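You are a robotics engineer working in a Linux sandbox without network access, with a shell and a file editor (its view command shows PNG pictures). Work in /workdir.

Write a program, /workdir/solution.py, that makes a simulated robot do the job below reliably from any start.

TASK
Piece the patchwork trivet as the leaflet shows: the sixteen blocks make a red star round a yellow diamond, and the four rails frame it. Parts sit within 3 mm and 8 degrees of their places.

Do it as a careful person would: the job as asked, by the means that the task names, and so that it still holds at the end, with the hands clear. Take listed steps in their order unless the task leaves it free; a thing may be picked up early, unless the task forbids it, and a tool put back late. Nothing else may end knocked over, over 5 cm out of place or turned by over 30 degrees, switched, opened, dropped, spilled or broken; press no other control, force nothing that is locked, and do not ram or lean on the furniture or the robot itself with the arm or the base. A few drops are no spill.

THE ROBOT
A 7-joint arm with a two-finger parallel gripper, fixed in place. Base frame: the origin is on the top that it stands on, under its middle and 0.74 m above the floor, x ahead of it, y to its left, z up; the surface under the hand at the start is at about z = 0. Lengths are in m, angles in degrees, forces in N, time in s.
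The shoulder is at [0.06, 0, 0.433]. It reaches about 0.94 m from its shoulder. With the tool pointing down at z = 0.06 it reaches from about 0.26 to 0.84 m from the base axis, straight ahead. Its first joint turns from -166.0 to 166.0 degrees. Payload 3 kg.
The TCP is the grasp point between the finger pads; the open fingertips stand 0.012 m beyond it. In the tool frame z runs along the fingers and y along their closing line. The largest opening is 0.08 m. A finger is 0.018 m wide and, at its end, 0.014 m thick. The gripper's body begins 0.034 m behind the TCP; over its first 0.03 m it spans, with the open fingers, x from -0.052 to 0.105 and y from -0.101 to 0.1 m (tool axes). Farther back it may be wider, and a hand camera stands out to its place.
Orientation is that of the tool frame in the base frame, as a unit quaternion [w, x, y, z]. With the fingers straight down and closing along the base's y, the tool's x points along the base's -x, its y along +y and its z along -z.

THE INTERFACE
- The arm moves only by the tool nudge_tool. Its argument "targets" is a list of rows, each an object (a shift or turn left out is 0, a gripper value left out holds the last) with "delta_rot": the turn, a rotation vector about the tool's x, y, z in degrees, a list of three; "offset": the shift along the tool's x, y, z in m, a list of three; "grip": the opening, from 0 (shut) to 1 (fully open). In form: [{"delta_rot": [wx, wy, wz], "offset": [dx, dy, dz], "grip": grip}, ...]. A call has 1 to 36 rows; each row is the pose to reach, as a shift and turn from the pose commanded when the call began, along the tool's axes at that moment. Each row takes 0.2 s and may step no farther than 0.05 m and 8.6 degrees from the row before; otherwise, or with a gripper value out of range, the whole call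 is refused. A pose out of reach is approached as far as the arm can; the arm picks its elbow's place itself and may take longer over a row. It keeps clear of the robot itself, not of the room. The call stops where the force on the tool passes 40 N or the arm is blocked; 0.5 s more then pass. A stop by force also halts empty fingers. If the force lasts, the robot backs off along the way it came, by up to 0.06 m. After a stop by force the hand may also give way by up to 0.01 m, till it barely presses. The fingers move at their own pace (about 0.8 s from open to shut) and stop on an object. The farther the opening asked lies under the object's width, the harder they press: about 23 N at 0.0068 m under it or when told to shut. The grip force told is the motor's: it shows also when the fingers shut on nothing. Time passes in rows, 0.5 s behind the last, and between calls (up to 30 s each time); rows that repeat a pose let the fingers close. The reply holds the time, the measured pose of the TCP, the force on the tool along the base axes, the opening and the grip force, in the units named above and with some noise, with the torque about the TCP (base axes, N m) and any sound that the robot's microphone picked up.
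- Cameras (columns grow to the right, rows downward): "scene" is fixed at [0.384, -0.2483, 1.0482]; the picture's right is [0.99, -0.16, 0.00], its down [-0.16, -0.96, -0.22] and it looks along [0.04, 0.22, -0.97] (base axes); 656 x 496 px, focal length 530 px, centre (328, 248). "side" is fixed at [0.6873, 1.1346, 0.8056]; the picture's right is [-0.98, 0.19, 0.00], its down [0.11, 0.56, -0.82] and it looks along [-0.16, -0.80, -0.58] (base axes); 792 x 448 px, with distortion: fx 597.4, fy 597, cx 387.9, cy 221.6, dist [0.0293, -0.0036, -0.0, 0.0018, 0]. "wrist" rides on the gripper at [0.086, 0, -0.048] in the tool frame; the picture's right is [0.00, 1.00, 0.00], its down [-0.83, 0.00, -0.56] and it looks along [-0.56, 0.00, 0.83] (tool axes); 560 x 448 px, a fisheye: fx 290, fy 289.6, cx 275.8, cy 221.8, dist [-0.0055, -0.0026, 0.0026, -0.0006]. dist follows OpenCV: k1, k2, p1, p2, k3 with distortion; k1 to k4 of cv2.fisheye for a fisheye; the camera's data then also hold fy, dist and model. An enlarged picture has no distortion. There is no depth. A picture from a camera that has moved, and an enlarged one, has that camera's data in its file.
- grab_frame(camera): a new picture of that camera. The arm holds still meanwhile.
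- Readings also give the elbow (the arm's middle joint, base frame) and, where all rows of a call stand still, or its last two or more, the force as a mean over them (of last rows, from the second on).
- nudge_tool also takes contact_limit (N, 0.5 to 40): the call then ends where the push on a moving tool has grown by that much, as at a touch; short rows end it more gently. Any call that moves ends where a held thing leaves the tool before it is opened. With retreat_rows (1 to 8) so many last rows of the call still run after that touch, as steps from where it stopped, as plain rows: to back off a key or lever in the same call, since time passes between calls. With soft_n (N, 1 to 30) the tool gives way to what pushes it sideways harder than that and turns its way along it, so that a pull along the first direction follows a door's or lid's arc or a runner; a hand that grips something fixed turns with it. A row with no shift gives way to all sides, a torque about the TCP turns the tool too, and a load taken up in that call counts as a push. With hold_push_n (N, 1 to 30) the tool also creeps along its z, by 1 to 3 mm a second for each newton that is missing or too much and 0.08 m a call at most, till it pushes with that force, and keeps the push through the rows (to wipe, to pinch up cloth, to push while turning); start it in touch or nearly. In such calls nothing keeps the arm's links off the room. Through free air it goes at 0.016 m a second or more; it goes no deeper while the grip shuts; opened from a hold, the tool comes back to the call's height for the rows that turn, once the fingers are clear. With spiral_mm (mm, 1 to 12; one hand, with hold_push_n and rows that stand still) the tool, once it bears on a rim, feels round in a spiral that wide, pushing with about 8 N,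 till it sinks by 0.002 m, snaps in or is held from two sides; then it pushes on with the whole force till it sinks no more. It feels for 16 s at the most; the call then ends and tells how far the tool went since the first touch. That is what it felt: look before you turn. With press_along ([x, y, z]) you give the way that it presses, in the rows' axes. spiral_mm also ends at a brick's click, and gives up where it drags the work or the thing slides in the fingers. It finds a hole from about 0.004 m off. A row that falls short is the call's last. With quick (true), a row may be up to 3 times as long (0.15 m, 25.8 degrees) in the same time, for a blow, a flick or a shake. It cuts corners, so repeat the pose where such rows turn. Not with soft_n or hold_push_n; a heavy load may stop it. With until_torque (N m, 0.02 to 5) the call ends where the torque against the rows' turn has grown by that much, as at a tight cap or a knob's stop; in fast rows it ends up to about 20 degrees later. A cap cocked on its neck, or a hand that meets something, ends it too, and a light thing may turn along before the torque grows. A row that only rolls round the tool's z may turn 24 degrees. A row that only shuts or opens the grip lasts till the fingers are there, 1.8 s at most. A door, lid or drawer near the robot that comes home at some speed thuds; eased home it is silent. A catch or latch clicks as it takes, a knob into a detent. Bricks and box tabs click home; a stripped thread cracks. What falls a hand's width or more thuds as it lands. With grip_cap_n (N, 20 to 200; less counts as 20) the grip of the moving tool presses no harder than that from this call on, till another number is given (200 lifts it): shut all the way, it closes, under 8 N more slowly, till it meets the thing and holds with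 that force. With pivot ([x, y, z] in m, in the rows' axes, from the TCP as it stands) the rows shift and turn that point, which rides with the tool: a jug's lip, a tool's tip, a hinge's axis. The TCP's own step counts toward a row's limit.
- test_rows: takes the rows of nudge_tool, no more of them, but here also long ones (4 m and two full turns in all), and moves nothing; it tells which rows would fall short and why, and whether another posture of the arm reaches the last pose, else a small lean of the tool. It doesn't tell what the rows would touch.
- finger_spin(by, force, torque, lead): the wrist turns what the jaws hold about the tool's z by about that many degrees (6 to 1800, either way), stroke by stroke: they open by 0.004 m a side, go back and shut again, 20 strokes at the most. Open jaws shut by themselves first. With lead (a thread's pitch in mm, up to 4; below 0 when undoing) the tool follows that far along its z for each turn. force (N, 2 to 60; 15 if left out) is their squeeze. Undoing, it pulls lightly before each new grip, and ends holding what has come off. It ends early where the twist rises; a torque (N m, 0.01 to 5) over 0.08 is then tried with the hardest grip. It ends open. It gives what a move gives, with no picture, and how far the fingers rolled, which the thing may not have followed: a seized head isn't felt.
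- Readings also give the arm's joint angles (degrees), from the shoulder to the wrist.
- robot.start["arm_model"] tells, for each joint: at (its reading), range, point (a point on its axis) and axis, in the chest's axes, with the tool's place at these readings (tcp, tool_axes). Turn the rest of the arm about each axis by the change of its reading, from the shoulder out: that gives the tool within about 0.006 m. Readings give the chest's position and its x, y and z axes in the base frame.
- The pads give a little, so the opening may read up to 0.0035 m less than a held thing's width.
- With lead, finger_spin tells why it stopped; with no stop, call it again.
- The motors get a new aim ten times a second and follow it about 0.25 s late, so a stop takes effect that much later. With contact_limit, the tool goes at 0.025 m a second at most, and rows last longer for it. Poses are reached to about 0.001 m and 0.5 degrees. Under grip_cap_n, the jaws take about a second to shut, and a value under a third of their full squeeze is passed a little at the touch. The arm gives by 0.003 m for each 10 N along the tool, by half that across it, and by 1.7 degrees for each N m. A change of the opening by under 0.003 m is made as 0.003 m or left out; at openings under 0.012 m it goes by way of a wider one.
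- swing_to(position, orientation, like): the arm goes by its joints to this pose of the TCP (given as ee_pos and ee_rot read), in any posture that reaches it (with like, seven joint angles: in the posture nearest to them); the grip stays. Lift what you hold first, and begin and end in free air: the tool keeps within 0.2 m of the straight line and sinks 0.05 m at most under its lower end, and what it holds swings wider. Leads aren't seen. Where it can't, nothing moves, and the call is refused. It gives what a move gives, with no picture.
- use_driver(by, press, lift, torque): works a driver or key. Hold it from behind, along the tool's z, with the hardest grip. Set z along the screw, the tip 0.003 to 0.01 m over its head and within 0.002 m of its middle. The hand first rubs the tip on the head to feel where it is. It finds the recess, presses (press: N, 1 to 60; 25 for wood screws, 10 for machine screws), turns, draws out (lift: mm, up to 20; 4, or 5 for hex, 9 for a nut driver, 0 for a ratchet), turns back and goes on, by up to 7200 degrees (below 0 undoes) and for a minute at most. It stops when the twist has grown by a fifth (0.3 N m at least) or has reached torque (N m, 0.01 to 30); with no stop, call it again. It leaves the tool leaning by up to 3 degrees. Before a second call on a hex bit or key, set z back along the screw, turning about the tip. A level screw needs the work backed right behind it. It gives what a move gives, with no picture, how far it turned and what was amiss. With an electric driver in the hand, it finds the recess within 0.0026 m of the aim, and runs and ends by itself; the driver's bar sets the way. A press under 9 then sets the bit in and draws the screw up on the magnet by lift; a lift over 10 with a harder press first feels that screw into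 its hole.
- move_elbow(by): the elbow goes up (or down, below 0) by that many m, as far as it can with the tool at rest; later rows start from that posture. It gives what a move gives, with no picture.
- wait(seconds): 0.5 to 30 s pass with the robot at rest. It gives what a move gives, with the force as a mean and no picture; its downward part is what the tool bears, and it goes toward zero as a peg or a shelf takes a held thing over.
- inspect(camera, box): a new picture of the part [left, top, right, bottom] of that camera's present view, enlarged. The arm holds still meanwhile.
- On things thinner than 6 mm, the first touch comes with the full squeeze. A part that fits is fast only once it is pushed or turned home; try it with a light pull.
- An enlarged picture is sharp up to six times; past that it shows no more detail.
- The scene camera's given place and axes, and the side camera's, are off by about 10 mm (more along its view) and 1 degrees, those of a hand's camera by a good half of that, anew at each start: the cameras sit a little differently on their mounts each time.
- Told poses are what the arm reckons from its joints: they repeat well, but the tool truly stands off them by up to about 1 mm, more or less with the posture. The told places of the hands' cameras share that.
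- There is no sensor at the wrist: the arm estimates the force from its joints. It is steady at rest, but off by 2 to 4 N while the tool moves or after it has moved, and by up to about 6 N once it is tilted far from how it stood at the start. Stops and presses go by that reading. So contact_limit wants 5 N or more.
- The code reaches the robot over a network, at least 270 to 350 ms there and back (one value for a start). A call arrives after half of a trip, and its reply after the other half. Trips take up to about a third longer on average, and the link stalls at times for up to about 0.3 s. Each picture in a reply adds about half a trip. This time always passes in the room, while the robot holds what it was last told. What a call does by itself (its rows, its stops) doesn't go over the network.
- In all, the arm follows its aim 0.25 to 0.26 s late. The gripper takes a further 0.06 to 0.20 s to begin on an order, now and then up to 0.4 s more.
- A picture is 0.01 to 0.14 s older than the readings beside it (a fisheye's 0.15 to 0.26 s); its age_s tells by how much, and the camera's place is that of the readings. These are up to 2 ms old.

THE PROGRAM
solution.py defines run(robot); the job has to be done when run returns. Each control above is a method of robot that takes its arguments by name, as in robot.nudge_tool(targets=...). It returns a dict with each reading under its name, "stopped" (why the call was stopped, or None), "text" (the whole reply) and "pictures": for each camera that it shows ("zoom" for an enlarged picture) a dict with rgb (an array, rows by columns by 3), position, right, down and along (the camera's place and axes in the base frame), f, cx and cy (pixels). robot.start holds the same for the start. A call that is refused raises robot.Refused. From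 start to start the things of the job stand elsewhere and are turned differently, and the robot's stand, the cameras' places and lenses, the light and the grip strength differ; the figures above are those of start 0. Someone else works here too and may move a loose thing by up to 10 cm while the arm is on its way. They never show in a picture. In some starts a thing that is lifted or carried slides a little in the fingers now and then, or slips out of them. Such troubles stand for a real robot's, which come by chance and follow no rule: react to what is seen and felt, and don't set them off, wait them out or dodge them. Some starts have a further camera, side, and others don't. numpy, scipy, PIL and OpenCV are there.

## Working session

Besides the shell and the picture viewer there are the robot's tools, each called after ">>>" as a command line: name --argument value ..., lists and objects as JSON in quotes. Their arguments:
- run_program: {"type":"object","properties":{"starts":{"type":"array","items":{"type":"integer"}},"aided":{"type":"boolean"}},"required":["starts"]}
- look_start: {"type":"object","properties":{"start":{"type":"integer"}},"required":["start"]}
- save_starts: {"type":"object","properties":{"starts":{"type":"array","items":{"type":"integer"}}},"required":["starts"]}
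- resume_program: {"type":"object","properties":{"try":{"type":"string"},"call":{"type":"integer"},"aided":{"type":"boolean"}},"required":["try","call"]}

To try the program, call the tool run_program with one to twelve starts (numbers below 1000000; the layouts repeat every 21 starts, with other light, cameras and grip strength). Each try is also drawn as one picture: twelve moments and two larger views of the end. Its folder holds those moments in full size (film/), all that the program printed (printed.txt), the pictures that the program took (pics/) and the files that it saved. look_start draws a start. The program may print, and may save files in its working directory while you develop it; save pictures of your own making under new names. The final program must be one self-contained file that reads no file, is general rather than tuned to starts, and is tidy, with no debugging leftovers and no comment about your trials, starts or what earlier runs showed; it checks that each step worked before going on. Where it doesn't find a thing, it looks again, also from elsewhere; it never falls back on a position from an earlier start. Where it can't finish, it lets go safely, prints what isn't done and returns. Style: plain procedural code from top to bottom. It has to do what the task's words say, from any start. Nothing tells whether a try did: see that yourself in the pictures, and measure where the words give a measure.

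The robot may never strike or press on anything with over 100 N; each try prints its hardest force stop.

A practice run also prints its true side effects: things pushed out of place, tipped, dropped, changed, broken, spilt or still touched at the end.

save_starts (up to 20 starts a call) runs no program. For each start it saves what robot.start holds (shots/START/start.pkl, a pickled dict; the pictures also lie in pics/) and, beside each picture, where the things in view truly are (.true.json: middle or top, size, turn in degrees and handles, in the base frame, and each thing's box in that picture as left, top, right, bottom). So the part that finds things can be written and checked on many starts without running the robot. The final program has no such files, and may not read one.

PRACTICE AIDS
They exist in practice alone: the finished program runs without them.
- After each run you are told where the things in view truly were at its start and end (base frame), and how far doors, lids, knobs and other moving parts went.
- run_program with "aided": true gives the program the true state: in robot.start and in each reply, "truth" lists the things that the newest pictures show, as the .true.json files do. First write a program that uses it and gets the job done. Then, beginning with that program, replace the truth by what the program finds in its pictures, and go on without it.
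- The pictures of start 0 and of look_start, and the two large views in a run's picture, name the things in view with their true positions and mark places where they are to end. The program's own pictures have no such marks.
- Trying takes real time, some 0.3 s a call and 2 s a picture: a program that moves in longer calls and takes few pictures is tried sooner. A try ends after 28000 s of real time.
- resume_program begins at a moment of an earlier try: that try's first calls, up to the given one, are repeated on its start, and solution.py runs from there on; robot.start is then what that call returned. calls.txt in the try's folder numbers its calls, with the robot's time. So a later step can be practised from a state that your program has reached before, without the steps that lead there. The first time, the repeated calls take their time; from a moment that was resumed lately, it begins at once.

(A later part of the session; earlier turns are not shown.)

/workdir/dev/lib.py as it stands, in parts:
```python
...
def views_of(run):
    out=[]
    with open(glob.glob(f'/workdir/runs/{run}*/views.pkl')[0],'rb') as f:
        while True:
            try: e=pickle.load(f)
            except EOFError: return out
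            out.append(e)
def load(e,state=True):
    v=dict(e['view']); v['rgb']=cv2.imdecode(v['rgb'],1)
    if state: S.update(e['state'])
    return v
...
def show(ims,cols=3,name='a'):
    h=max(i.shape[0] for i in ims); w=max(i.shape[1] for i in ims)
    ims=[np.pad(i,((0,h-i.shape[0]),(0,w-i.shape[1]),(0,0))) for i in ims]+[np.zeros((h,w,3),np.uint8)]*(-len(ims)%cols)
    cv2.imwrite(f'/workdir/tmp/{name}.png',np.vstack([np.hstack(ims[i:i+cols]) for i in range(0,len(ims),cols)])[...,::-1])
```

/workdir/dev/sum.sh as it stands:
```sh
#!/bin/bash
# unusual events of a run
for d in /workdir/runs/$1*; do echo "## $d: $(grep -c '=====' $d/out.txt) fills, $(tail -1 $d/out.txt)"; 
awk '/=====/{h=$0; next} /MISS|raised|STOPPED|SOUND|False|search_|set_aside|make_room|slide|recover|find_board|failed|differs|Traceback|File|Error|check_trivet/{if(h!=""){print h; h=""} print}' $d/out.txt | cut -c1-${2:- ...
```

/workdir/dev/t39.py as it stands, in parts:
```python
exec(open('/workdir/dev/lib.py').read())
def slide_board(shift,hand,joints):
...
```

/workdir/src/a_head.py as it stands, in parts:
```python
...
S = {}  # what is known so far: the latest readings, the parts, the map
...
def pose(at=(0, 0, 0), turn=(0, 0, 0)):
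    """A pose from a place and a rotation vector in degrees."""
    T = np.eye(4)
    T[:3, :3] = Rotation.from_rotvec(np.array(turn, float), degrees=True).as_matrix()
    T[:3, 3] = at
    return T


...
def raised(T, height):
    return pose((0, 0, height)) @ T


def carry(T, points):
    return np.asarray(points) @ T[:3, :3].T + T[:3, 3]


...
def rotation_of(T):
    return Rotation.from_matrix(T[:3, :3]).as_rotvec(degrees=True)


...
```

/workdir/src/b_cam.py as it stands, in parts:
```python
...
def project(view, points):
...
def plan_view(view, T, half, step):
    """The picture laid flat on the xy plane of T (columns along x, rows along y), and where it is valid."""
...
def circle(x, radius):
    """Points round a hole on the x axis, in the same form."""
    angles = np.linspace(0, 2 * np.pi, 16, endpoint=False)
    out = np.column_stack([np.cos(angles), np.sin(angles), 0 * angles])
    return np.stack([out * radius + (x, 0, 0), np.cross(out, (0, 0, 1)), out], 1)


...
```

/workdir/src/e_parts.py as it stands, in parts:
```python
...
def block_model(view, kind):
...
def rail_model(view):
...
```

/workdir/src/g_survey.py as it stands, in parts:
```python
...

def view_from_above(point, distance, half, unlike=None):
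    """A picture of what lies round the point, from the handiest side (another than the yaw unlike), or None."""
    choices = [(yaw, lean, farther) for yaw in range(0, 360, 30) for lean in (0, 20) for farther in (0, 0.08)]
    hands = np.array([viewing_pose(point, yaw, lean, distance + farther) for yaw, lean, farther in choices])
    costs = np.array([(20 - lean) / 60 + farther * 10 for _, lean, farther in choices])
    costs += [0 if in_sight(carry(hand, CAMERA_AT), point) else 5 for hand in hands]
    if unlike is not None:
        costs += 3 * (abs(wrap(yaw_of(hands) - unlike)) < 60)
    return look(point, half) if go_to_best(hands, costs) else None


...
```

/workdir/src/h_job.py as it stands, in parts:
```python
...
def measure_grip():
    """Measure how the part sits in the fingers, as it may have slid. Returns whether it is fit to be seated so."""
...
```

```bash
cd /workdir && dev/sum.sh 021_start23 170 50; dev/sum.sh 021_start32 170 40; cat > dev/ends.py <<'E'
exec(open('/workdir/dev/lib.py').read())
# the last look at the trivet of each run
import os
ims=[]
for d in sorted(sum((glob.glob(f'/workdir/runs/{r}*') for r in sys.argv[1:]),[])):
    V=views_of(os.path.basename(d)+'/../'+os.path.basename(d)) if 0 else None
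    V=[]
    with open(d+'/views.pkl','rb') as f:
        while True:
            try: V.append(pickle.load(f))
            except EOFError: break
    e=[e for e in V if e['by']=='view_from_above'][-1]
    v=load(e)
    im,_=plan_view(v,raised(S['board'],0.012),0.135,0.00075)
    im=np.ascontiguousarray(im[::-1]); cv2.putText(im,os.path.basename(d),(4,14),0,0.5,(255,255,255),1)
    ims.append(im)
show(ims,4)
E
python dev/ends.py 021
```

```text
## /workdir/runs/021_start23: 20 fills, 1132| 1153 END
  55|   63 posture differs [ -5.  31.  -0. 158.  -0. -10. -47.] [ -2.  32.  -7. 158. -20. -10. -31.]
  60|   70 find_board_again 
  64|   75 find_board_again -> (398.4 -26.4 11.8 y42.6 t0.0)
  76|   75 fill ('=========', 0, 'cream')
 100|  104 set_aside (243.2 -121.1 66.5 y138.8 t40.3)
 114|  118 set_aside -> ('(331.5 386.2 75.8 y-120.0 t40.1)', 'blue', '(324.2 373.2 14.6 y-119.9 t0.0)')
 442|  491 fill ('=========', 10, 'blue')
 447|  498 look_at_part -> (False, 'v54', '(226.6 -129.6 23.3 y-53.6 t0.0)', '0.18')
 447|  498 search_near (('blue',), array([ 226.6, -129.6,   23.3]))
 450|  503 search_near -> ('v55', ['blue(225.3 -127.8 22.0 y-54.1 t4.6)'])
 450|  503 pick -> (False, 0.0, '(226.4 -130.0 189.1 y59.8 t19.9)', None)
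 474|  535 swing raised Refused('it found no way there; nothing moved')
 646|  717 fill ('=========', 15, 'cream')
 693|  763 STOPPED the held thing left the tool; the commanded pose is now the measured one (299.6 -23.9 72.4 y53.3 t0.3) [0.0, 0.7, -0.7]
 693|  763 swing raised RuntimeError('the held thing left the tool; the commanded pose is now the measured one')
 693|  763 travel failed the held thing left the tool; the commanded pose is now the measured one (299.8 -23.9 72.6 y43.2 t0.3) [ 10.  30.  -2. 152. 141.   2.   4.]
 693|  763 lower_onto_seat raised RuntimeError('the held thing left the tool; the commanded pose is now the measured one')
 693|  763 recover (299.6 -23.9 72.4 y53.3 t0.3)
 694|  764 search_near (('cream',), array([299.7, -23.9,  72.4]))
 701|  774 search_near -> ('v80', ['cream(284.4 -19.2 23.4 y58.6 t13.1)'])
 701|  774 find_board_again 
 710|  782 find_board_again -> (398.6 -27.7 11.8 y-137.2 t0.0)
 735|  803 set_aside (334.7 -19.4 70.6 y145.5 t16.3)
 740|  806 STOPPED the held thing left the tool; the commanded pose is now the measured one (380.2 142.5 71.0 y-170.7 t22.8) [0.6, 0.0, -0.7]
 740|  806 swing raised RuntimeError('the held thing left the tool; the commanded pose is now the measured one')
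 740|  806 travel failed the held thing left the tool; the commanded pose is now the measured one (315.9 359.1 75.2 y-120.0 t30.0) [ 56.  38.  -1. 122.  -2.  50.  -3.]
 740|  806 set_aside raised RuntimeError('the held thing left the tool; the commanded pose is now the measured one')
 740|  806 move_out raised RuntimeError('the held thing left the tool; the commanded pose is now the measured one')
 740|  806 recover (380.2 142.5 71.0 y-170.7 t22.8)
 740|  807 search_near (('cream',), array([380.2, 141.7,  70.9]))
 743|  809 search_near -> ('v84', ['blank(368.4 200.3 14.0 y17.2 t0.0)'])
 786|  854 set_aside (373.4 372.5 82.7 y-179.7 t35.0)
 807|  868 search_near (('red', 'blue', 'cream'), array([350.1, 375.8,  10.9]))
 810|  870 search_near -> ('v86', ['cream(348.7 374.0 17.3 y60.1 t0.0)'])
 810|  870 set_aside -> ('(380.5 428.2 179.3 y60.2 t0.1)', 'cream', '(348.7 374.0 17.3 y60.1 t0.0)')
 894|  946 fill ('=========', 16, 'rail')
 900|  955 posture differs [ -52.   31.   -0.  159.   -0.   -9. -188.] [ -54.   31.    8.  158.   26.   -9. -208.]
1000| 1034 fill ('=========', 18, 'rail')
1017| 1054 swing raised Refused('it found no way there; nothing moved')
1070| 1097 fill ('=========', 19, 'rail')
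1075| 1104 posture differs [-81.  26.  -0. 163.   0. -10. -37.] [-79.  26.  -6. 163. -18.  -9. -23.]
1132| 1151 check_trivet -> ('v118', [1, 1, 1, 1, 1, 1, 1, 1, 1, 1, 1, 1, 1, 1, 1, 1, 1, 1, 1, 1])
## /workdir/runs/021_start32: 20 fills,  928|  943 END
  57|   65 find_board_again 
  61|   70 find_board_again -> (484.4 62.1 11.4 y43.3 t0.0)
 385|  433 fill ('=========', 10, 'blue')
 410|  464 set_aside (859.6 213.6 84.3 y50.3 t30.1)
 417|  471 STOPPED the held thing left the tool; the commanded pose is now the measured one (448.6 298.2 73.6 y-162.4 t27.1) [0.4, 0.7, -0.8]
 417|  471 swing raised RuntimeError('the held thing left the tool; the commanded pose is now the measured one')
 417|  471 travel failed the held thing left the tool; the commanded pose is now the measured one (420.5 293.6 74.9 y-150.0 t30.0) [ 36.  40.   1. 117.   4.  52.   5.]
 417|  471 set_aside raised RuntimeError('the held thing left the tool; the commanded pose is now the measured one')
 417|  471 move_out raised RuntimeError('the held thing left the tool; the commanded pose is now the measured one')
 417|  471 fetch raised RuntimeError('the held thing left the tool; the commanded pose is now the measured one')
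 417|  471 recover (448.6 298.2 73.6 y-162.4 t27.1)
 417|  472 search_near (('blue',), array([450. , 297.8,  73.6]))
 419|  474 search_near -> ('v54', ['blue(458.9 299.7 22.0 y38.0 t0.0)'])
 570|  648 fill ('=========', 15, 'cream')
 587|  668 set_aside (819.0 274.4 81.4 y-135.2 t11.8)
 604|  682 set_aside -> ('(404.4 283.4 73.3 y-149.9 t12.0)', 'cream', '(409.9 286.8 14.1 y30.1 t0.0)')
 631|  709 MISS (391.0 69.9 38.3 y43.2 t1.5) (391.3 70.1 45.9 y43.2 t1.5) [-1.4, -1.4, 0.6]
 651|  722 sink_swaying -> ('MISS', '(391.8 69.2 44.7 y43.2 t0.9)', [0.1, -2.2, -0.8])
 653|  723 lower_onto_seat -> (False, '(390.8 70.2 70.8 y43.3 t0.9)', '(-0.5 0.3 35.8 y-89.7 t0.2)')
 653|  723 set_aside (390.8 70.2 70.8 y43.3 t0.9)
 663|  734 set_aside -> ('(414.5 265.1 77.2 y29.9 t1.2)', 'cream', '(409.8 263.2 12.4 y-150.1 t0.0)')
 698|  768 fill ('=========', 16, 'rail')
 701|  771 posture differs [-30.  31.  -0. 159.  -0.  -9.  15.] [-32.  31.   8. 157.  29.  -9.  -9.]
 809|  847 fill ('=========', 18, 'rail')
 815|  856 posture differs [ -51.   30.    0.  160.    0.  -10. -187.] [ -49.   30.   -7.  159.  -22.  -10. -169.]
 873|  896 fill ('=========', 19, 'rail')
 928|  942 check_trivet -> ('v94', [1, 1, 1, 1, 1, 1, 1, 1, 1, 1, 1, 1, 1, 1, 1, 1, 1, 1, 1, 1])
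```

View /workdir/tmp/a.png

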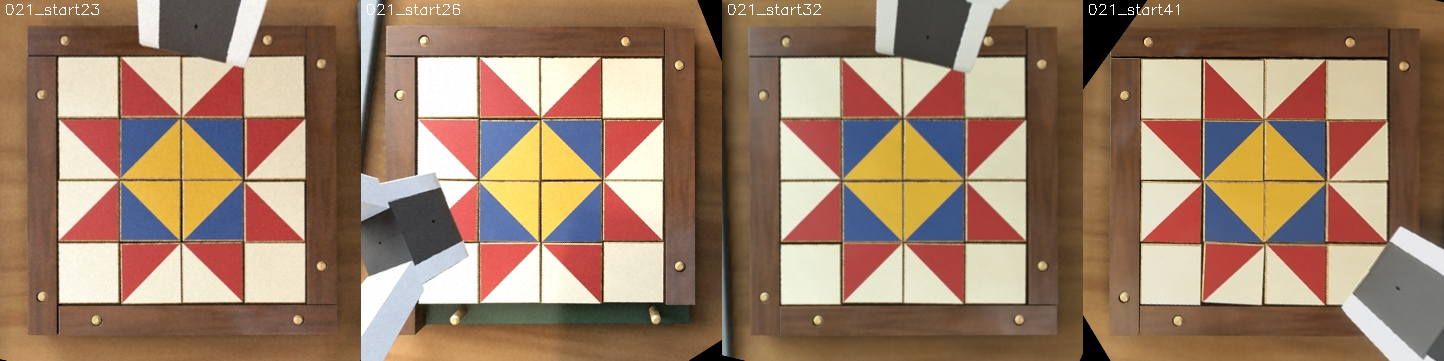

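```bash
cd /workdir && sed -n '/fill (.=========., 12/,/fill (.=========., 13/p' runs/021_start26/out.txt | cut -c1-150 | grep -v "measure_grip (" ; sed -n '/fill (.=========., 15/,/fill (.=========., 16/p' runs/021_start32/out.txt | cut -c1-150 | grep -v "measure_grip (" | tail -22; cat dev/t40.py
```

```text
 532|  620 fill ('=========', 12, 'cream')
 533|  620 pick ('cream', '(207.2 523.3 21.5 y84.0 t0.0)')
 538|  628 look_at_part -> (True, 'v63', '(207.4 522.9 21.9 y83.9 t0.0)', '0.15')
 546|  638 close_on -> (True, '(207.0 522.9 22.5 y83.9 t0.0)')
 548|  640 pick -> (True, 0.0438, '(207.1 522.9 83.5 y173.9 t0.1)', '(0.3 0.0 7.3 r[  0.   0. -90.])')
 552|  644 measure_grip -> (True, 'v64', '(3.1 0.0 5.9 r[  1.   -0.9 -89.9])')
 554|  644 board_is_there -> (True, 'v65', '(264.8 215.0 11.5 y-83.1 t0.0)')
 556|  648 MISS (190.9 275.4 38.5 y-173.1 t1.1) (190.7 275.6 46.0 y-173.1 t1.1) [0.4, 0.6, -0.4]
 558|  649 measure_grip -> (True, 'v66', '(3.2 -0.0 5.7 r[  0.6  -0.6 -89.9])')
 560|  649 board_is_there -> (True, 'v67', '(264.7 214.9 11.5 y-83.2 t0.0)')
 564|  655 sink_swaying (np.float64(38.4), 0.0015)
 575|  661 sink_swaying -> ('MISS', '(191.6 275.8 44.4 y-173.3 t1.3)', [0.6, 0.0, -0.9])
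 577|  663 lower_onto_seat -> (False, '(191.8 275.9 66.9 y-173.3 t0.8)', '(-0.2 0.7 35.6 y179.9 t0.2)')
 577|  663 set_aside (191.8 275.9 66.9 y-173.3 t0.8)
 588|  675 set_aside -> ('(92.3 366.8 78.8 y-150.0 t0.7)', 'cream', '(89.8 364.9 17.5 y120.1 t0.0)')
 589|  675 pick ('cream', '(89.8 364.9 17.5 y120.1 t0.0)')
 591|  677 look_at_part -> (True, 'v68', '(92.2 366.4 14.1 y30.1 t0.0)', '0.14')
 599|  688 close_on -> (True, '(91.7 366.2 14.8 y30.1 t0.0)')
 601|  690 pick -> (True, 0.0437, '(92.3 366.3 75.5 y-150.0 t0.2)', '(0.2 0.0 6.7 r[  -0.   -0. -180.])')
 606|  694 measure_grip -> (True, 'v69', '(-3.7 -0.0 10.2 r[  -2.4   -0.  -180. ])')
 607|  694 board_is_there -> (True, 'v70', '(264.7 215.0 11.5 y-83.1 t0.0)')
 618|  705 measure_grip -> (True, 'v71', '(-3.9 0.0 10.2 r[  1.8  -0.  179.9])')
 619|  705 board_is_there -> (True, 'v72', '(265.3 215.2 11.5 y-83.1 t0.0)')
 622|  709 MISS (192.4 275.4 38.5 y7.1 t1.3) (192.4 275.4 46.1 y7.2 t1.3) [0.8, 0.6, -0.3]
 626|  710 measure_grip -> (True, 'v73', '(-4.0 -0.0 10.2 r[  1.6  -0.1 179.8])')
 627|  710 board_is_there -> (True, 'v74', '(265.3 215.1 11.5 y-83.1 t0.0)')
 630|  714 sink_swaying (np.float64(38.5), 0.0015)
 638|  721 sink_swaying -> ('MISS', '(192.9 276.3 45.4 y7.5 t1.1)', [1.0, 0.4, 0.4])
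 640|  722 lower_onto_seat -> (False, '(192.5 275.8 71.9 y6.9 t1.3)', '(-0.0 0.2 36.1 y-90.2 t0.3)')
 640|  722 set_aside (192.5 275.8 71.9 y6.9 t1.3)
 649|  733 set_aside -> ('(93.5 366.3 77.4 y30.1 t1.2)', 'cream', '(90.1 365.2 11.5 y-150.0 t0.0)')
 650|  733 pick ('cream', '(90.1 365.2 11.5 y-150.0 t0.0)')
 652|  735 look_at_part -> (True, 'v75', '(94.0 367.6 14.2 y30.1 t1.5)', '0.15')
 660|  746 close_on -> (True, '(94.3 367.7 14.5 y30.1 t0.0)')
 662|  748 pick -> (True, 0.0437, '(94.4 367.5 75.2 y30.1 t0.1)', '(0.7 -0.0 6.8 r[ 0. -0.  0.])')
 667|  752 measure_grip -> (True, 'v76', '(-0.0 -0.0 6.6 r[ 0.  -0.5 -0.1])')
 668|  752 board_is_there -> (True, 'v77', '(265.2 215.2 11.5 y-83.1 t0.0)')
 671|  756 lower_onto_seat -> (True, '(189.0 276.3 39.2 y7.0 t0.4)', '(-0.8 0.6 7.1 y90.0 t0.2)')
 678|  764 touch_down -> 25.6
 681|  765 let_go -> True
 681|  765 fill ('=========', 13, 'red')
 619|  699 measure_grip -> (True, 'v72', '(-5.6 -0.0 9.9 r[  -2.5    0.1 -179.9])')
 620|  699 board_is_there -> (True, 'v73', '(484.9 62.1 11.4 y-137.0 t0.0)')
 627|  705 measure_grip -> (True, 'v74', '(-5.3 0.0 9.5 r[  -1.5    0.2 -179.9])')
 628|  705 board_is_there -> (True, 'v75', '(484.6 62.8 11.4 y-136.9 t0.0)')
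 631|  709 MISS (391.0 69.9 38.3 y43.2 t1.5) (391.3 70.1 45.9 y43.2 t1.5) [-1.4, -1.4, 0.6]
 635|  710 measure_grip -> (True, 'v76', '(-5.3 0.0 9.5 r[  1.3  -0.3 180. ])')
 636|  710 board_is_there -> (True, 'v77', '(484.7 62.8 11.4 y-136.9 t0.0)')
 639|  715 sink_swaying (np.float64(38.3), 0.0015)
 651|  722 sink_swaying -> ('MISS', '(391.8 69.2 44.7 y43.2 t0.9)', [0.1, -2.2, -0.8])
 653|  723 lower_onto_seat -> (False, '(390.8 70.2 70.8 y43.3 t0.9)', '(-0.5 0.3 35.8 y-89.7 t0.2)')
 653|  723 set_aside (390.8 70.2 70.8 y43.3 t0.9)
 663|  734 set_aside -> ('(414.5 265.1 77.2 y29.9 t1.2)', 'cream', '(409.8 263.2 12.4 y-150.1 t0.0)')
 664|  734 pick ('cream', '(409.8 263.2 12.4 y-150.1 t0.0)')
 666|  736 look_at_part -> (True, 'v78', '(412.7 265.0 14.7 y30.2 t1.4)', '0.14')
 672|  746 close_on -> (True, '(412.4 264.8 14.3 y30.2 t0.0)')
 674|  748 pick -> (True, 0.0436, '(412.3 264.7 76.3 y30.2 t0.2)', '(-0.3 -0.0 6.7 r[-0.  0.  0.])')
 679|  752 measure_grip -> (True, 'v79', '(-0.3 0.0 6.8 r[-0.  -0.1 -0.1])')
 681|  752 board_is_there -> (True, 'v80', '(484.8 62.1 11.4 y-137.0 t0.0)')
 686|  758 lower_onto_seat -> (True, '(386.5 65.0 38.0 y-136.7 t0.3)', '(-0.1 -0.5 5.8 y-89.8 t0.1)')
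 696|  766 touch_down -> 25.1
 698|  768 let_go -> True
 698|  768 fill ('=========', 16, 'rail')
exec(open('/workdir/dev/lib.py').read())
run=sys.argv[1]; V=views_of(run); S.update(pickle.load(open(glob.glob(f'/workdir/runs/{run}*/S.pkl')[0],'rb')))
ims=[]
for n in map(int,sys.argv[2:]):
    v=load(V[n]); im=v['rgb'].copy(); h=S['held']
    if h: wire(im,v,*box_of(h['kind'],v['hand']@h['at']))
    for at,(r,hh,c) in free_pegs(): dots(im,v,carry(S['board'],circle(0,r-c)[:,0]+(*at,hh)),(255,0,255))
    im=cv2.resize(im,None,fx=520/im.shape[1],fy=520/im.shape[1]); cv2.putText(im,str(n),(5,25),0,.8,(255,255,0),2)
    ims.append(im)
show(ims)
```

```bash
cd /workdir && cat > dev/t50.py <<'E'
exec(open('/workdir/dev/lib.py').read())
# in-hand views: the pose before (green), and the pose that measure_grip gives (magenta)
def _g(T): return '(%.1f %.1f %.1f r%s)' % (*(T[:3, 3] * 1000), rotation_of(pose(turn=(180, 0, 0)) @ T).round(1))
ims=[]
for arg in sys.argv[1:]:
    run,n=arg.split(':'); V=views_of(run); v=load(V[int(n)]); h=S['held']; before=h['at'].copy()
    look=lambda *a:v
    ok=measure_grip(); print(arg,_g(before),ok,_g(h['at']))
    c=project(v,carry(v['hand']@before,(0,0,0))).astype(int); x0,y0=max(c[0]-170,0),max(c[1]-170,0)
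    im=cv2.resize(v['rgb'][y0:y0+280,x0:x0+340],None,fx=1.6,fy=1.6,interpolation=cv2.INTER_CUBIC)
    for T,col in ((before,(0,255,0)),(h['at'],(255,0,255))):
        for e,f,fl in (rail_model(v) if h['kind']=='rail' else block_model(v,h['kind']))(v['hand']@T):
            for u in project(v,carry(v['hand']@T,e[:,0])): cv2.circle(im,(int((u[0]-x0+.5)*1.6),int((u[1]-y0+.5)*1.6)),1,col,-1)
    ims.append(im)
show(ims)
E
python dev/t50.py 021_start26:64 021_start26:69 021_start26:76 021_start32:72 021_start32:79 020_start49:77
```

```text
021_start26:64 (0.3 0.0 7.3 r[  0.   0. -90.]) True (3.1 0.0 5.9 r[  1.   -0.9 -89.9])
021_start26:69 (0.2 0.0 6.7 r[  -0.   -0. -180.]) True (-3.7 -0.0 10.2 r[  -2.4   -0.  -180. ])
021_start26:76 (0.7 -0.0 6.8 r[ 0. -0.  0.]) True (-0.0 -0.0 6.6 r[ 0.  -0.5 -0.1])
021_start32:72 (-0.8 -0.0 6.8 r[  -0.   -0. -180.]) True (-5.6 -0.0 9.9 r[  -2.5    0.1 -179.9])
021_start32:79 (-0.3 -0.0 6.7 r[-0.  0.  0.]) True (-0.3 0.0 6.8 r[-0.  -0.1 -0.1])
020_start49:77 (0.4 -0.0 6.7 r[   0.9    0.2 -179.9]) True (-4.1 -0.0 9.8 r[  -1.8    0.2 -179.9])
```

View /workdir/tmp/a.png

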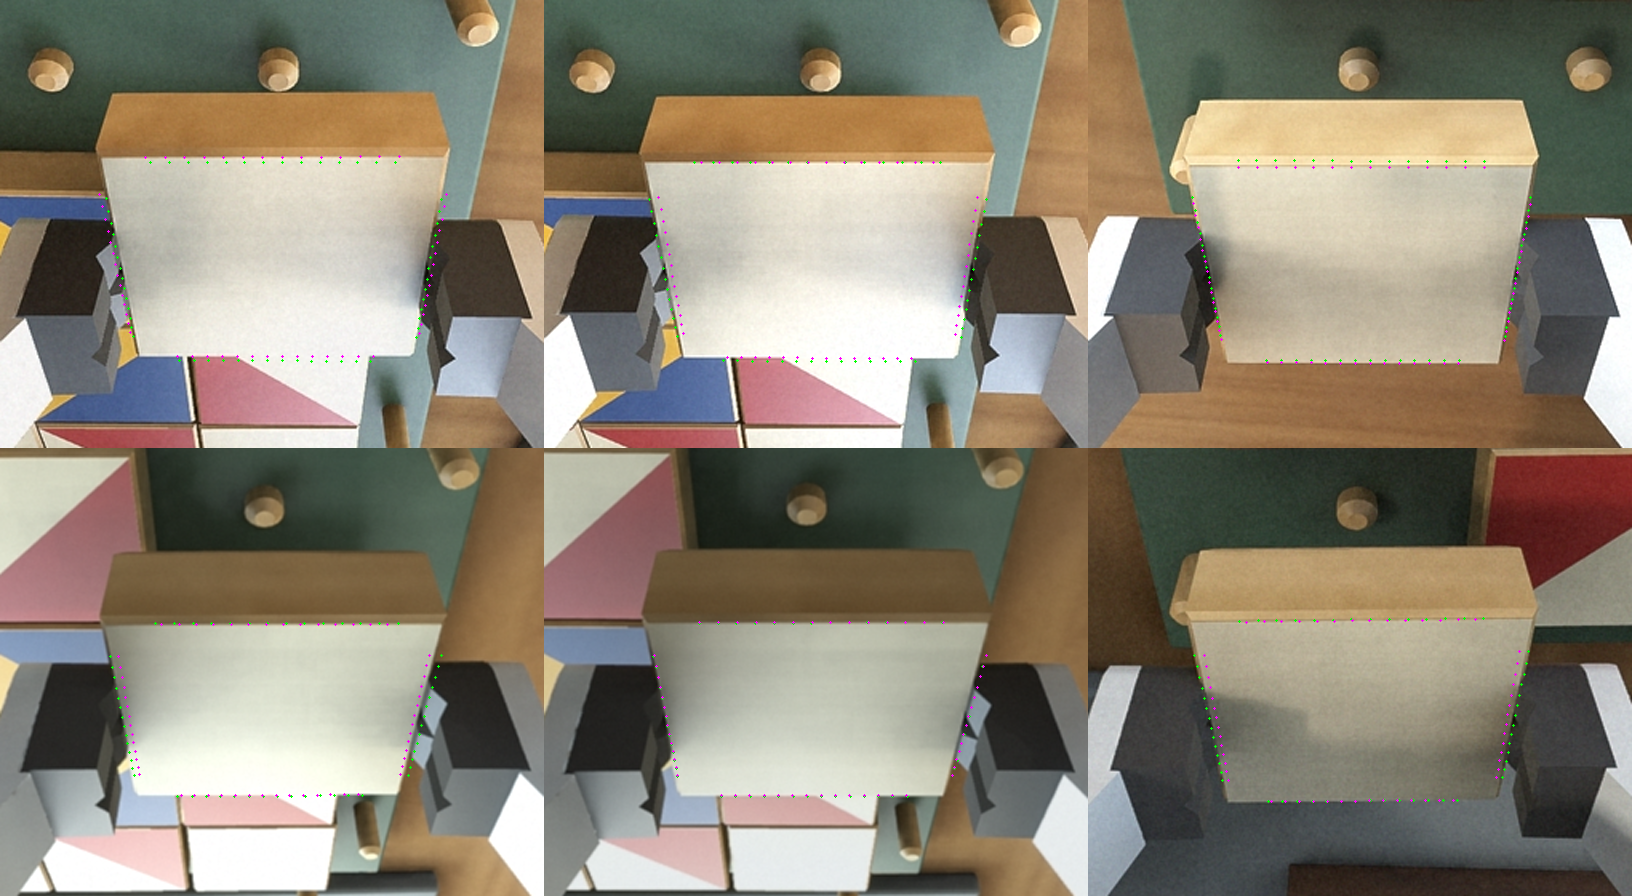

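```bash
cd /workdir && ls && wc -l src/*.py && cat build.sh && cat src/a_head.py src/b_cam.py
```

```text
build.sh
dev
mont.py
pics
runs
shots
solution.py
src
start0
tmp
  141 src/a_head.py
  192 src/b_cam.py
  120 src/c_board.py
  103 src/d_map.py
  226 src/e_parts.py
  325 src/f_arm.py
  206 src/g_survey.py
  283 src/h_job.py
  331 src/i_seat.py
 1927 total
#!/bin/bash
cd /workdir; cat src/[a-z]_*.py > solution.py
for n in "$@"; do cat dev/$n.py >> solution.py; done
python -m pyflakes solution.py 2>/dev/null; python -c "import ast;ast.parse(open('solution.py').read())"
"""Piece the patchwork trivet: sixteen blocks row by row, then the four rails.

Everything is measured with the hand camera. Poses are 4x4 matrices in the base frame.
"""
import itertools

import cv2
import numpy as np
from scipy import ndimage
from scipy.optimize import least_squares
from scipy.spatial.transform import Rotation

# The kit, in metres. A part's frame is at the middle of its top face, z up; the
# coloured corner of a block (red or blue) lies towards (+x, +y). A block that lies
# upside down shows bare wood with a hole, and its kind is "blank".
BOARD_HALF, BOARD_THICK = 0.1148, 0.011
PITCH = 0.046
BLOCK_HALF, BLOCK_THICK, PAINT_HALF, SOCKET_RADIUS = 0.0225, 0.014, 0.0217, 0.0045
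RAIL_HALF, RAIL_THICK = (0.103, 0.011), 0.014
RAIL_SEAT, HOLE_X, HOLE_RADIUS = (-0.0112, 0.1037), 0.075, 0.0043
MAT_THICK = 0.008
PEG_GRIP = 0.051  # across the two tall pegs at a corner
SHORT_PEG, TALL_PEG = (0.0042, 0.0062, 0.002), (0.0037, 0.0162, 0.0015)  # radius, height, chamfer

# The robot.
SHOULDER = np.array([0.06, 0.0, 0.433])
TIP, FULL_OPEN = 0.012, 0.08
CAMERA_AT, CAMERA_LEAN = (0.086, 0.0, -0.048), 34.2
HAND_BOXES = (((-0.021, -0.102, -0.11), (0.021, 0.102, -0.035)), ((0.075, -0.015, -0.087), (0.108, 0.015, -0.047)),
              ((0.03, -0.007, -0.095), (0.07, 0.007, -0.066)), ((-0.053, -0.025, -0.085), (-0.027, 0.025, -0.045)))
PLATE = (-0.2, -0.135, 0.074), (0.155, 0.215, 0.103)  # the arm stands on it, and it overhangs the table
COLUMN_RADIUS, PEDESTAL_RADIUS = 0.075, 0.115

S = {}  # what is known so far: the latest readings, the parts, the map


# ---------------------------------------------------------------- geometry

def pose(at=(0, 0, 0), turn=(0, 0, 0)):
    """A pose from a place and a rotation vector in degrees."""
    T = np.eye(4)
    T[:3, :3] = Rotation.from_rotvec(np.array(turn, float), degrees=True).as_matrix()
    T[:3, 3] = at
    return T


def spin(degrees):
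    return pose(turn=(0, 0, degrees))


def inverse(T):
    return np.linalg.inv(T)


def raised(T, height):
    return pose((0, 0, height)) @ T


def carry(T, points):
    return np.asarray(points) @ T[:3, :3].T + T[:3, 3]


def carry_all(poses, points):
    """Points (P, 3) or (N, P, 3) carried by each of N poses."""
    return points @ poses[:, :3, :3].transpose(0, 2, 1) + poses[:, None, :3, 3]


def rotation_of(T):
    return Rotation.from_matrix(T[:3, :3]).as_rotvec(degrees=True)


def yaw_of(T):
    return np.degrees(np.arctan2(T[..., 1, 0], T[..., 0, 0]))


def tilt_of(T):
    return np.degrees(np.arccos(min(1.0, abs(T[2, 2]))))


def wrap(angle, period=360):
    return (angle + period / 2) % period - period / 2


def apart(A, B):
    """Level distance between two poses."""
    return np.linalg.norm(A[:2, 3] - B[:2, 3])


def azimuth(point):
    return np.degrees(np.arctan2(point[..., 1] - SHOULDER[1], point[..., 0] - SHOULDER[0]))


def radius_of(point):
    return np.linalg.norm(point[..., :2] - SHOULDER[:2], axis=-1)


def hand_pose(at, yaw, lean=0.0):
    """Fingers down, the camera's side towards yaw, leaning about the closing line."""
    return pose(at, (0, 0, yaw)) @ pose(turn=(180, 0, 0)) @ pose(turn=(0, lean, 0))


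def polar(radius, angle, z):
    return SHOULDER[0] + radius * np.cos(np.radians(angle)), radius * np.sin(np.radians(angle)), z


def camera_on_hand():
    return pose(CAMERA_AT, (0, -CAMERA_LEAN, 0)) @ spin(90)


def levelled(T, z):
    return pose((T[0, 3], T[1, 3], z), (0, 0, yaw_of(T)))


def like_turns(kind):
    """The turns after which a part looks the same."""
    return {"cream": (0, 90, 180, 270), "rail": (0, 180)}.get(kind, (0,))


def half_size(kind):
    """Half length, half width and thickness of a part."""
    return (*RAIL_HALF, RAIL_THICK) if kind == "rail" else (BLOCK_HALF, BLOCK_HALF, BLOCK_THICK)


def box_of(kind, T):
    hx, hy, thick = half_size(kind)
    return T, np.array([-hx, -hy, -thick]), np.array([hx, hy, 0.0])


def box_points(low, high, step):
    """Points on a box's surface."""
    ticks = [np.linspace(a, b, int(np.ceil((b - a) / step - 1e-6)) + 1) for a, b in zip(low, high)]
    grid = np.stack(np.meshgrid(*ticks), -1).reshape(-1, 3)
    return grid[(np.isclose(grid, low) | np.isclose(grid, high)).any(1)]


def box_distance(points, T, low, high):
    local = (points - T[:3, 3]) @ T[:3, :3]
    gap = np.maximum(low - local, local - high)
    return np.linalg.norm(np.maximum(gap, 0), axis=-1) + np.minimum(gap.max(-1), 0)


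# ---------------------------------------------------------------- pictures

def make_view(picture, opening):
    told = np.eye(4)
    u, _, vt = np.linalg.svd(np.column_stack([picture[k] for k in ("right", "down", "along")]))
    told[:3, :3], told[:3, 3] = u @ vt, picture["position"]
    return {"rgb": np.ascontiguousarray(picture["rgb"]), "told": told, "opening": opening,
            "hand": told @ inverse(camera_on_hand()),
            "focal": np.array([picture["f"], picture.get("fy", picture["f"])]),
            "centre": np.array([picture["cx"], picture["cy"]]) - 0.5,
            "dist": picture["dist"] if picture.get("model") == "fisheye" else None}


def camera_of(view):
    """Where the camera truly was: its told pose, corrected by the measured mounting."""
    return view["told"] @ S["mount"]


def project(view, points):
    c = carry(inverse(camera_of(view)), points)
    if view["dist"] is None:
        scale = 1 / np.maximum(c[..., 2], 1e-6)
    else:
        r = np.hypot(c[..., 0], c[..., 1]) + 1e-12
        t = np.arctan2(r, c[..., 2])
        k, t2 = view["dist"], np.minimum(t * t, 2.0)
        scale = t * (1 + t2 * (k[0] + t2 * (k[1] + t2 * (k[2] + t2 * k[3])))) / r
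    return c[..., :2] * scale[..., None] * view["focal"] + view["centre"]


def finger_boxes(hand, opening):
    boxes = []
    for side in (-1, 1):
        for y0, y1, z0, z1 in ((0, 0.015, -0.009, TIP), (0.008, 0.024, -0.02, -0.004), (0.016, 0.034, -0.04, -0.014)):
            ys = sorted((side * (opening / 2 + y0), side * (opening / 2 + y1)))
            boxes.append((hand, np.array([-0.0095, ys[0], z0]), np.array([0.0095, ys[1], z1])))
    return boxes


def hidden(eye, points, boxes, margin):
    """Which points have one of the boxes between them and the eye."""
    out = np.zeros(points.shape[:-1], bool)
    for T, low, high in boxes:
        back = inverse(T)
        start = carry(back, eye)
        way = carry(back, points) - start
        way[np.abs(way) < 1e-9] = 1e-9
        a, b = (low - margin - start) / way, (high + margin - start) / way
        enter, leave = np.minimum(a, b).max(-1), np.maximum(a, b).min(-1)
        out |= (enter < leave) & (enter < 1) & (leave > 0)
    return out


def usable_pixels(view):
    """The part of a picture that shows the room: not the hand, nor the lens's dark rim."""
    if "usable" not in view:
        rows, columns = view["rgb"].shape[:2]
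        mask = np.zeros((rows, columns), np.uint8)
        mask[2:-2, 2:-2] = 1
        body = (view["hand"], np.array([-0.03, -0.1, -0.09]), np.array([0.03, 0.1, -0.033]))
        grid = np.stack(np.meshgrid([0, 1], np.linspace(0, 1, 9), [0, 1]), -1).reshape(-1, 3)
        for T, low, high in finger_boxes(view["hand"], view["opening"]) + [body]:
            margin = 0.001 if S.get("calibrated") else 0.007
            outline = project(view, carry(T, low - margin + grid * (high - low + 2 * margin)))
            cv2.fillConvexPoly(mask, cv2.convexHull(np.clip(outline, -2e4, 2e4).astype(np.int32)), 0)
        if view["dist"] is not None:
            v, u = np.ogrid[:rows, :columns]
            mask[np.hypot(u - view["centre"][0], v - view["centre"][1]) > 1.06 * view["focal"][0]] = 0
        view["usable"] = mask
    return view["usable"]


def sample(image, uv, how=cv2.INTER_LINEAR):
    uv = np.asarray(uv, np.float32)
    return cv2.remap(image, uv.reshape(-1, uv.shape[-2], 2), None, how)


def plan_view(view, T, half, step):
    """The picture laid flat on the xy plane of T (columns along x, rows along y), and where it is valid."""
    n = int(round(half / step / 4))
    ticks = (np.arange(2 * n + 1) - n) * 4 * step
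    x, y = np.meshgrid(ticks, ticks)
    coarse = project(view, carry(T, np.stack([x, y, 0 * x], -1))).astype(np.float32)
    fine = np.arange(8 * n + 1, dtype=np.float32) / 4
    uv = cv2.remap(np.clip(coarse, -1e4, 1e4), *np.meshgrid(fine, fine), cv2.INTER_LINEAR)
    shrink = step * view["focal"][0] / np.linalg.norm(camera_of(view)[:3, 3] - T[:3, 3])
    rgb = cv2.GaussianBlur(view["rgb"], (0, 0), shrink / 2) if shrink > 1.5 else view["rgb"]
    return sample(rgb, uv), sample(usable_pixels(view), uv, cv2.INTER_NEAREST) > 0


def plan_point(T, image, step, pixel):
    middle = (image.shape[0] - 1) / 2
    return carry(T, [(pixel[0] - middle) * step, (pixel[1] - middle) * step, 0.0])


def ratio(rgb, a, b):
    """How far channel a exceeds channel b, whatever the brightness."""
    rgb = np.asarray(rgb, np.float32)
    return (rgb[..., a] - rgb[..., b]) / (rgb[..., a] + rgb[..., b] + 12)


def colours_of(view):
    """The picture, weighted so that paint stands out against bare wood."""
    return view["rgb"].astype(np.float32) * np.float32([0.6, 0.8, 1.2])


def lightness(rgb):
    return np.log(rgb[..., 0] + np.float32(12))


def is_green(rgb):
    return (ratio(rgb, 1, 0) > 0.06) & (ratio(rgb, 1, 2) > -0.03)


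# ---------------------------------------------------------------- fitting a model's edges to a picture

def segment(a, b, inward, count, trim=0.1):
    """Points along a straight edge, each with its direction and the way into the plain side."""
    t = np.linspace(trim, 1 - trim, count)[:, None]
    a, b = np.array(a, float), np.array(b, float)
    return np.stack(np.broadcast_arrays(a + t * (b - a), (b - a) / np.linalg.norm(b - a), np.array(inward, float)), 1)


def circle(x, radius):
    """Points round a hole on the x axis, in the same form."""
    angles = np.linspace(0, 2 * np.pi, 16, endpoint=False)
    out = np.column_stack([np.cos(angles), np.sin(angles), 0 * angles])
    return np.stack([out * radius + (x, 0, 0), np.cross(out, (0, 0, 1)), out], 1)


def turned(edges, degrees):
    return edges @ spin(degrees)[:3, :3].T


def measure_edges(view, T, edges, feature, floor, reach, boxes):
    """Walk from the plain side across each edge and find the first clear change of colour."""
    points = carry(T, edges[:, 0])
    uv = project(view, points)
    along = project(view, points + 1e-4 * edges[:, 1] @ T[:3, :3].T) - uv
    inward = project(view, points + 1e-4 * edges[:, 2] @ T[:3, :3].T) - uv
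    along /= np.linalg.norm(along, axis=1, keepdims=True) + 1e-12
    normal = along[:, ::-1] * (1, -1)
    stretch = (normal * inward).sum(1) / 1e-4
    normal *= -np.sign(stretch)[:, None]
    span = np.clip(np.abs(stretch) * reach, 3.5, 45)
    t = np.arange(-np.ceil(span.max()) - 1, np.ceil(span.max()) + 1.1, 0.5)
    lines = uv[:, None] + normal[:, None] * t[:, None]
    inside = np.abs(t) <= span[:, None]
    profile = sum(sample(feature, lines + along[:, None] * k).reshape(len(uv), len(t), -1) for k in (-2, -1, 0, 1, 2)) / 5
    slope = ndimage.gaussian_filter1d(profile, 1.5, axis=1, order=1) * 2
    slope = (np.linalg.norm(slope, axis=2) if slope.shape[2] > 1 else -slope[..., 0]) * inside
    peaks = (slope >= np.roll(slope, 1, 1)) & (slope > np.roll(slope, -1, 1))
    peaks &= slope > np.maximum(floor, 0.35 * slope.max(1, keepdims=True))
    k = np.clip(peaks.argmax(1), 1, len(t) - 2)
    a, b, c = (slope[np.arange(len(uv)), k + d] for d in (-1, 0, 1))
    offset = t[k] + 0.25 * (a - c) / np.minimum(a - 2 * b + c, -1e-9)
    seen = (sample(usable_pixels(view), lines, cv2.INTER_NEAREST) > 0) | ~inside
    seen = seen.all(1) & ~hidden(camera_of(view)[:3, 3], points, boxes, 0.0007)
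    return seen, peaks.any(1), uv + normal * offset[:, None], normal


def fit_edges(view, T, model, reaches, spread, boxes=(), slack=0.0002):
    """Refine pose T so that the model's edges meet the picture's.

    model(T) lists (edges, feature image, weakest slope); spread is how far T may be off
    (x, y, z, then turns). Returns the pose and the share of the visible edge points that fit to within slack.
    """
    first, spread, change = T, np.array(spread, float), np.zeros(6)
    for reach in reaches:
        groups = [(e[:, 0], *measure_edges(view, T, e, f, floor, reach, boxes)) for e, f, floor in model(T)]
        points, seen, found, goal, normal = (np.concatenate(column) for column in zip(*groups))
        use = seen & found
        if use.sum() < 12:
            return first, 0.0
        points, goal, normal = points[use], goal[use], normal[use]
        pixel = np.median(np.linalg.norm(carry(T, points) - camera_of(view)[:3, 3], axis=1)) / view["focal"][0]
        tolerance = max(0.5, 0.00008 / pixel)

        def misfit(x):
            moved = first @ pose(x[:3] * spread[:3], x[3:] * spread[3:])
            return ((project(view, carry(moved, points)) - goal) * normal).sum(1)

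        for softness in np.geomspace(max(tolerance, reach / pixel / 2), tolerance, 5):
            error = misfit(change)
            slopes = np.column_stack([misfit(change + 1e-3 * d) - error for d in np.eye(6)]) / 1e-3
            weight = 1 / (1 + (error / softness) ** 2) ** 2 / softness ** 2
            stiffness = slopes.T @ (slopes * weight[:, None]) + np.eye(6)
            change = change - np.linalg.solve(stiffness, slopes.T @ (weight * error) + change)
        T = first @ pose(change[:3] * spread[:3], change[3:] * spread[3:])
    return T, (np.abs(misfit(change)) < max(1.25, slack / pixel)).sum() / seen.sum()
```

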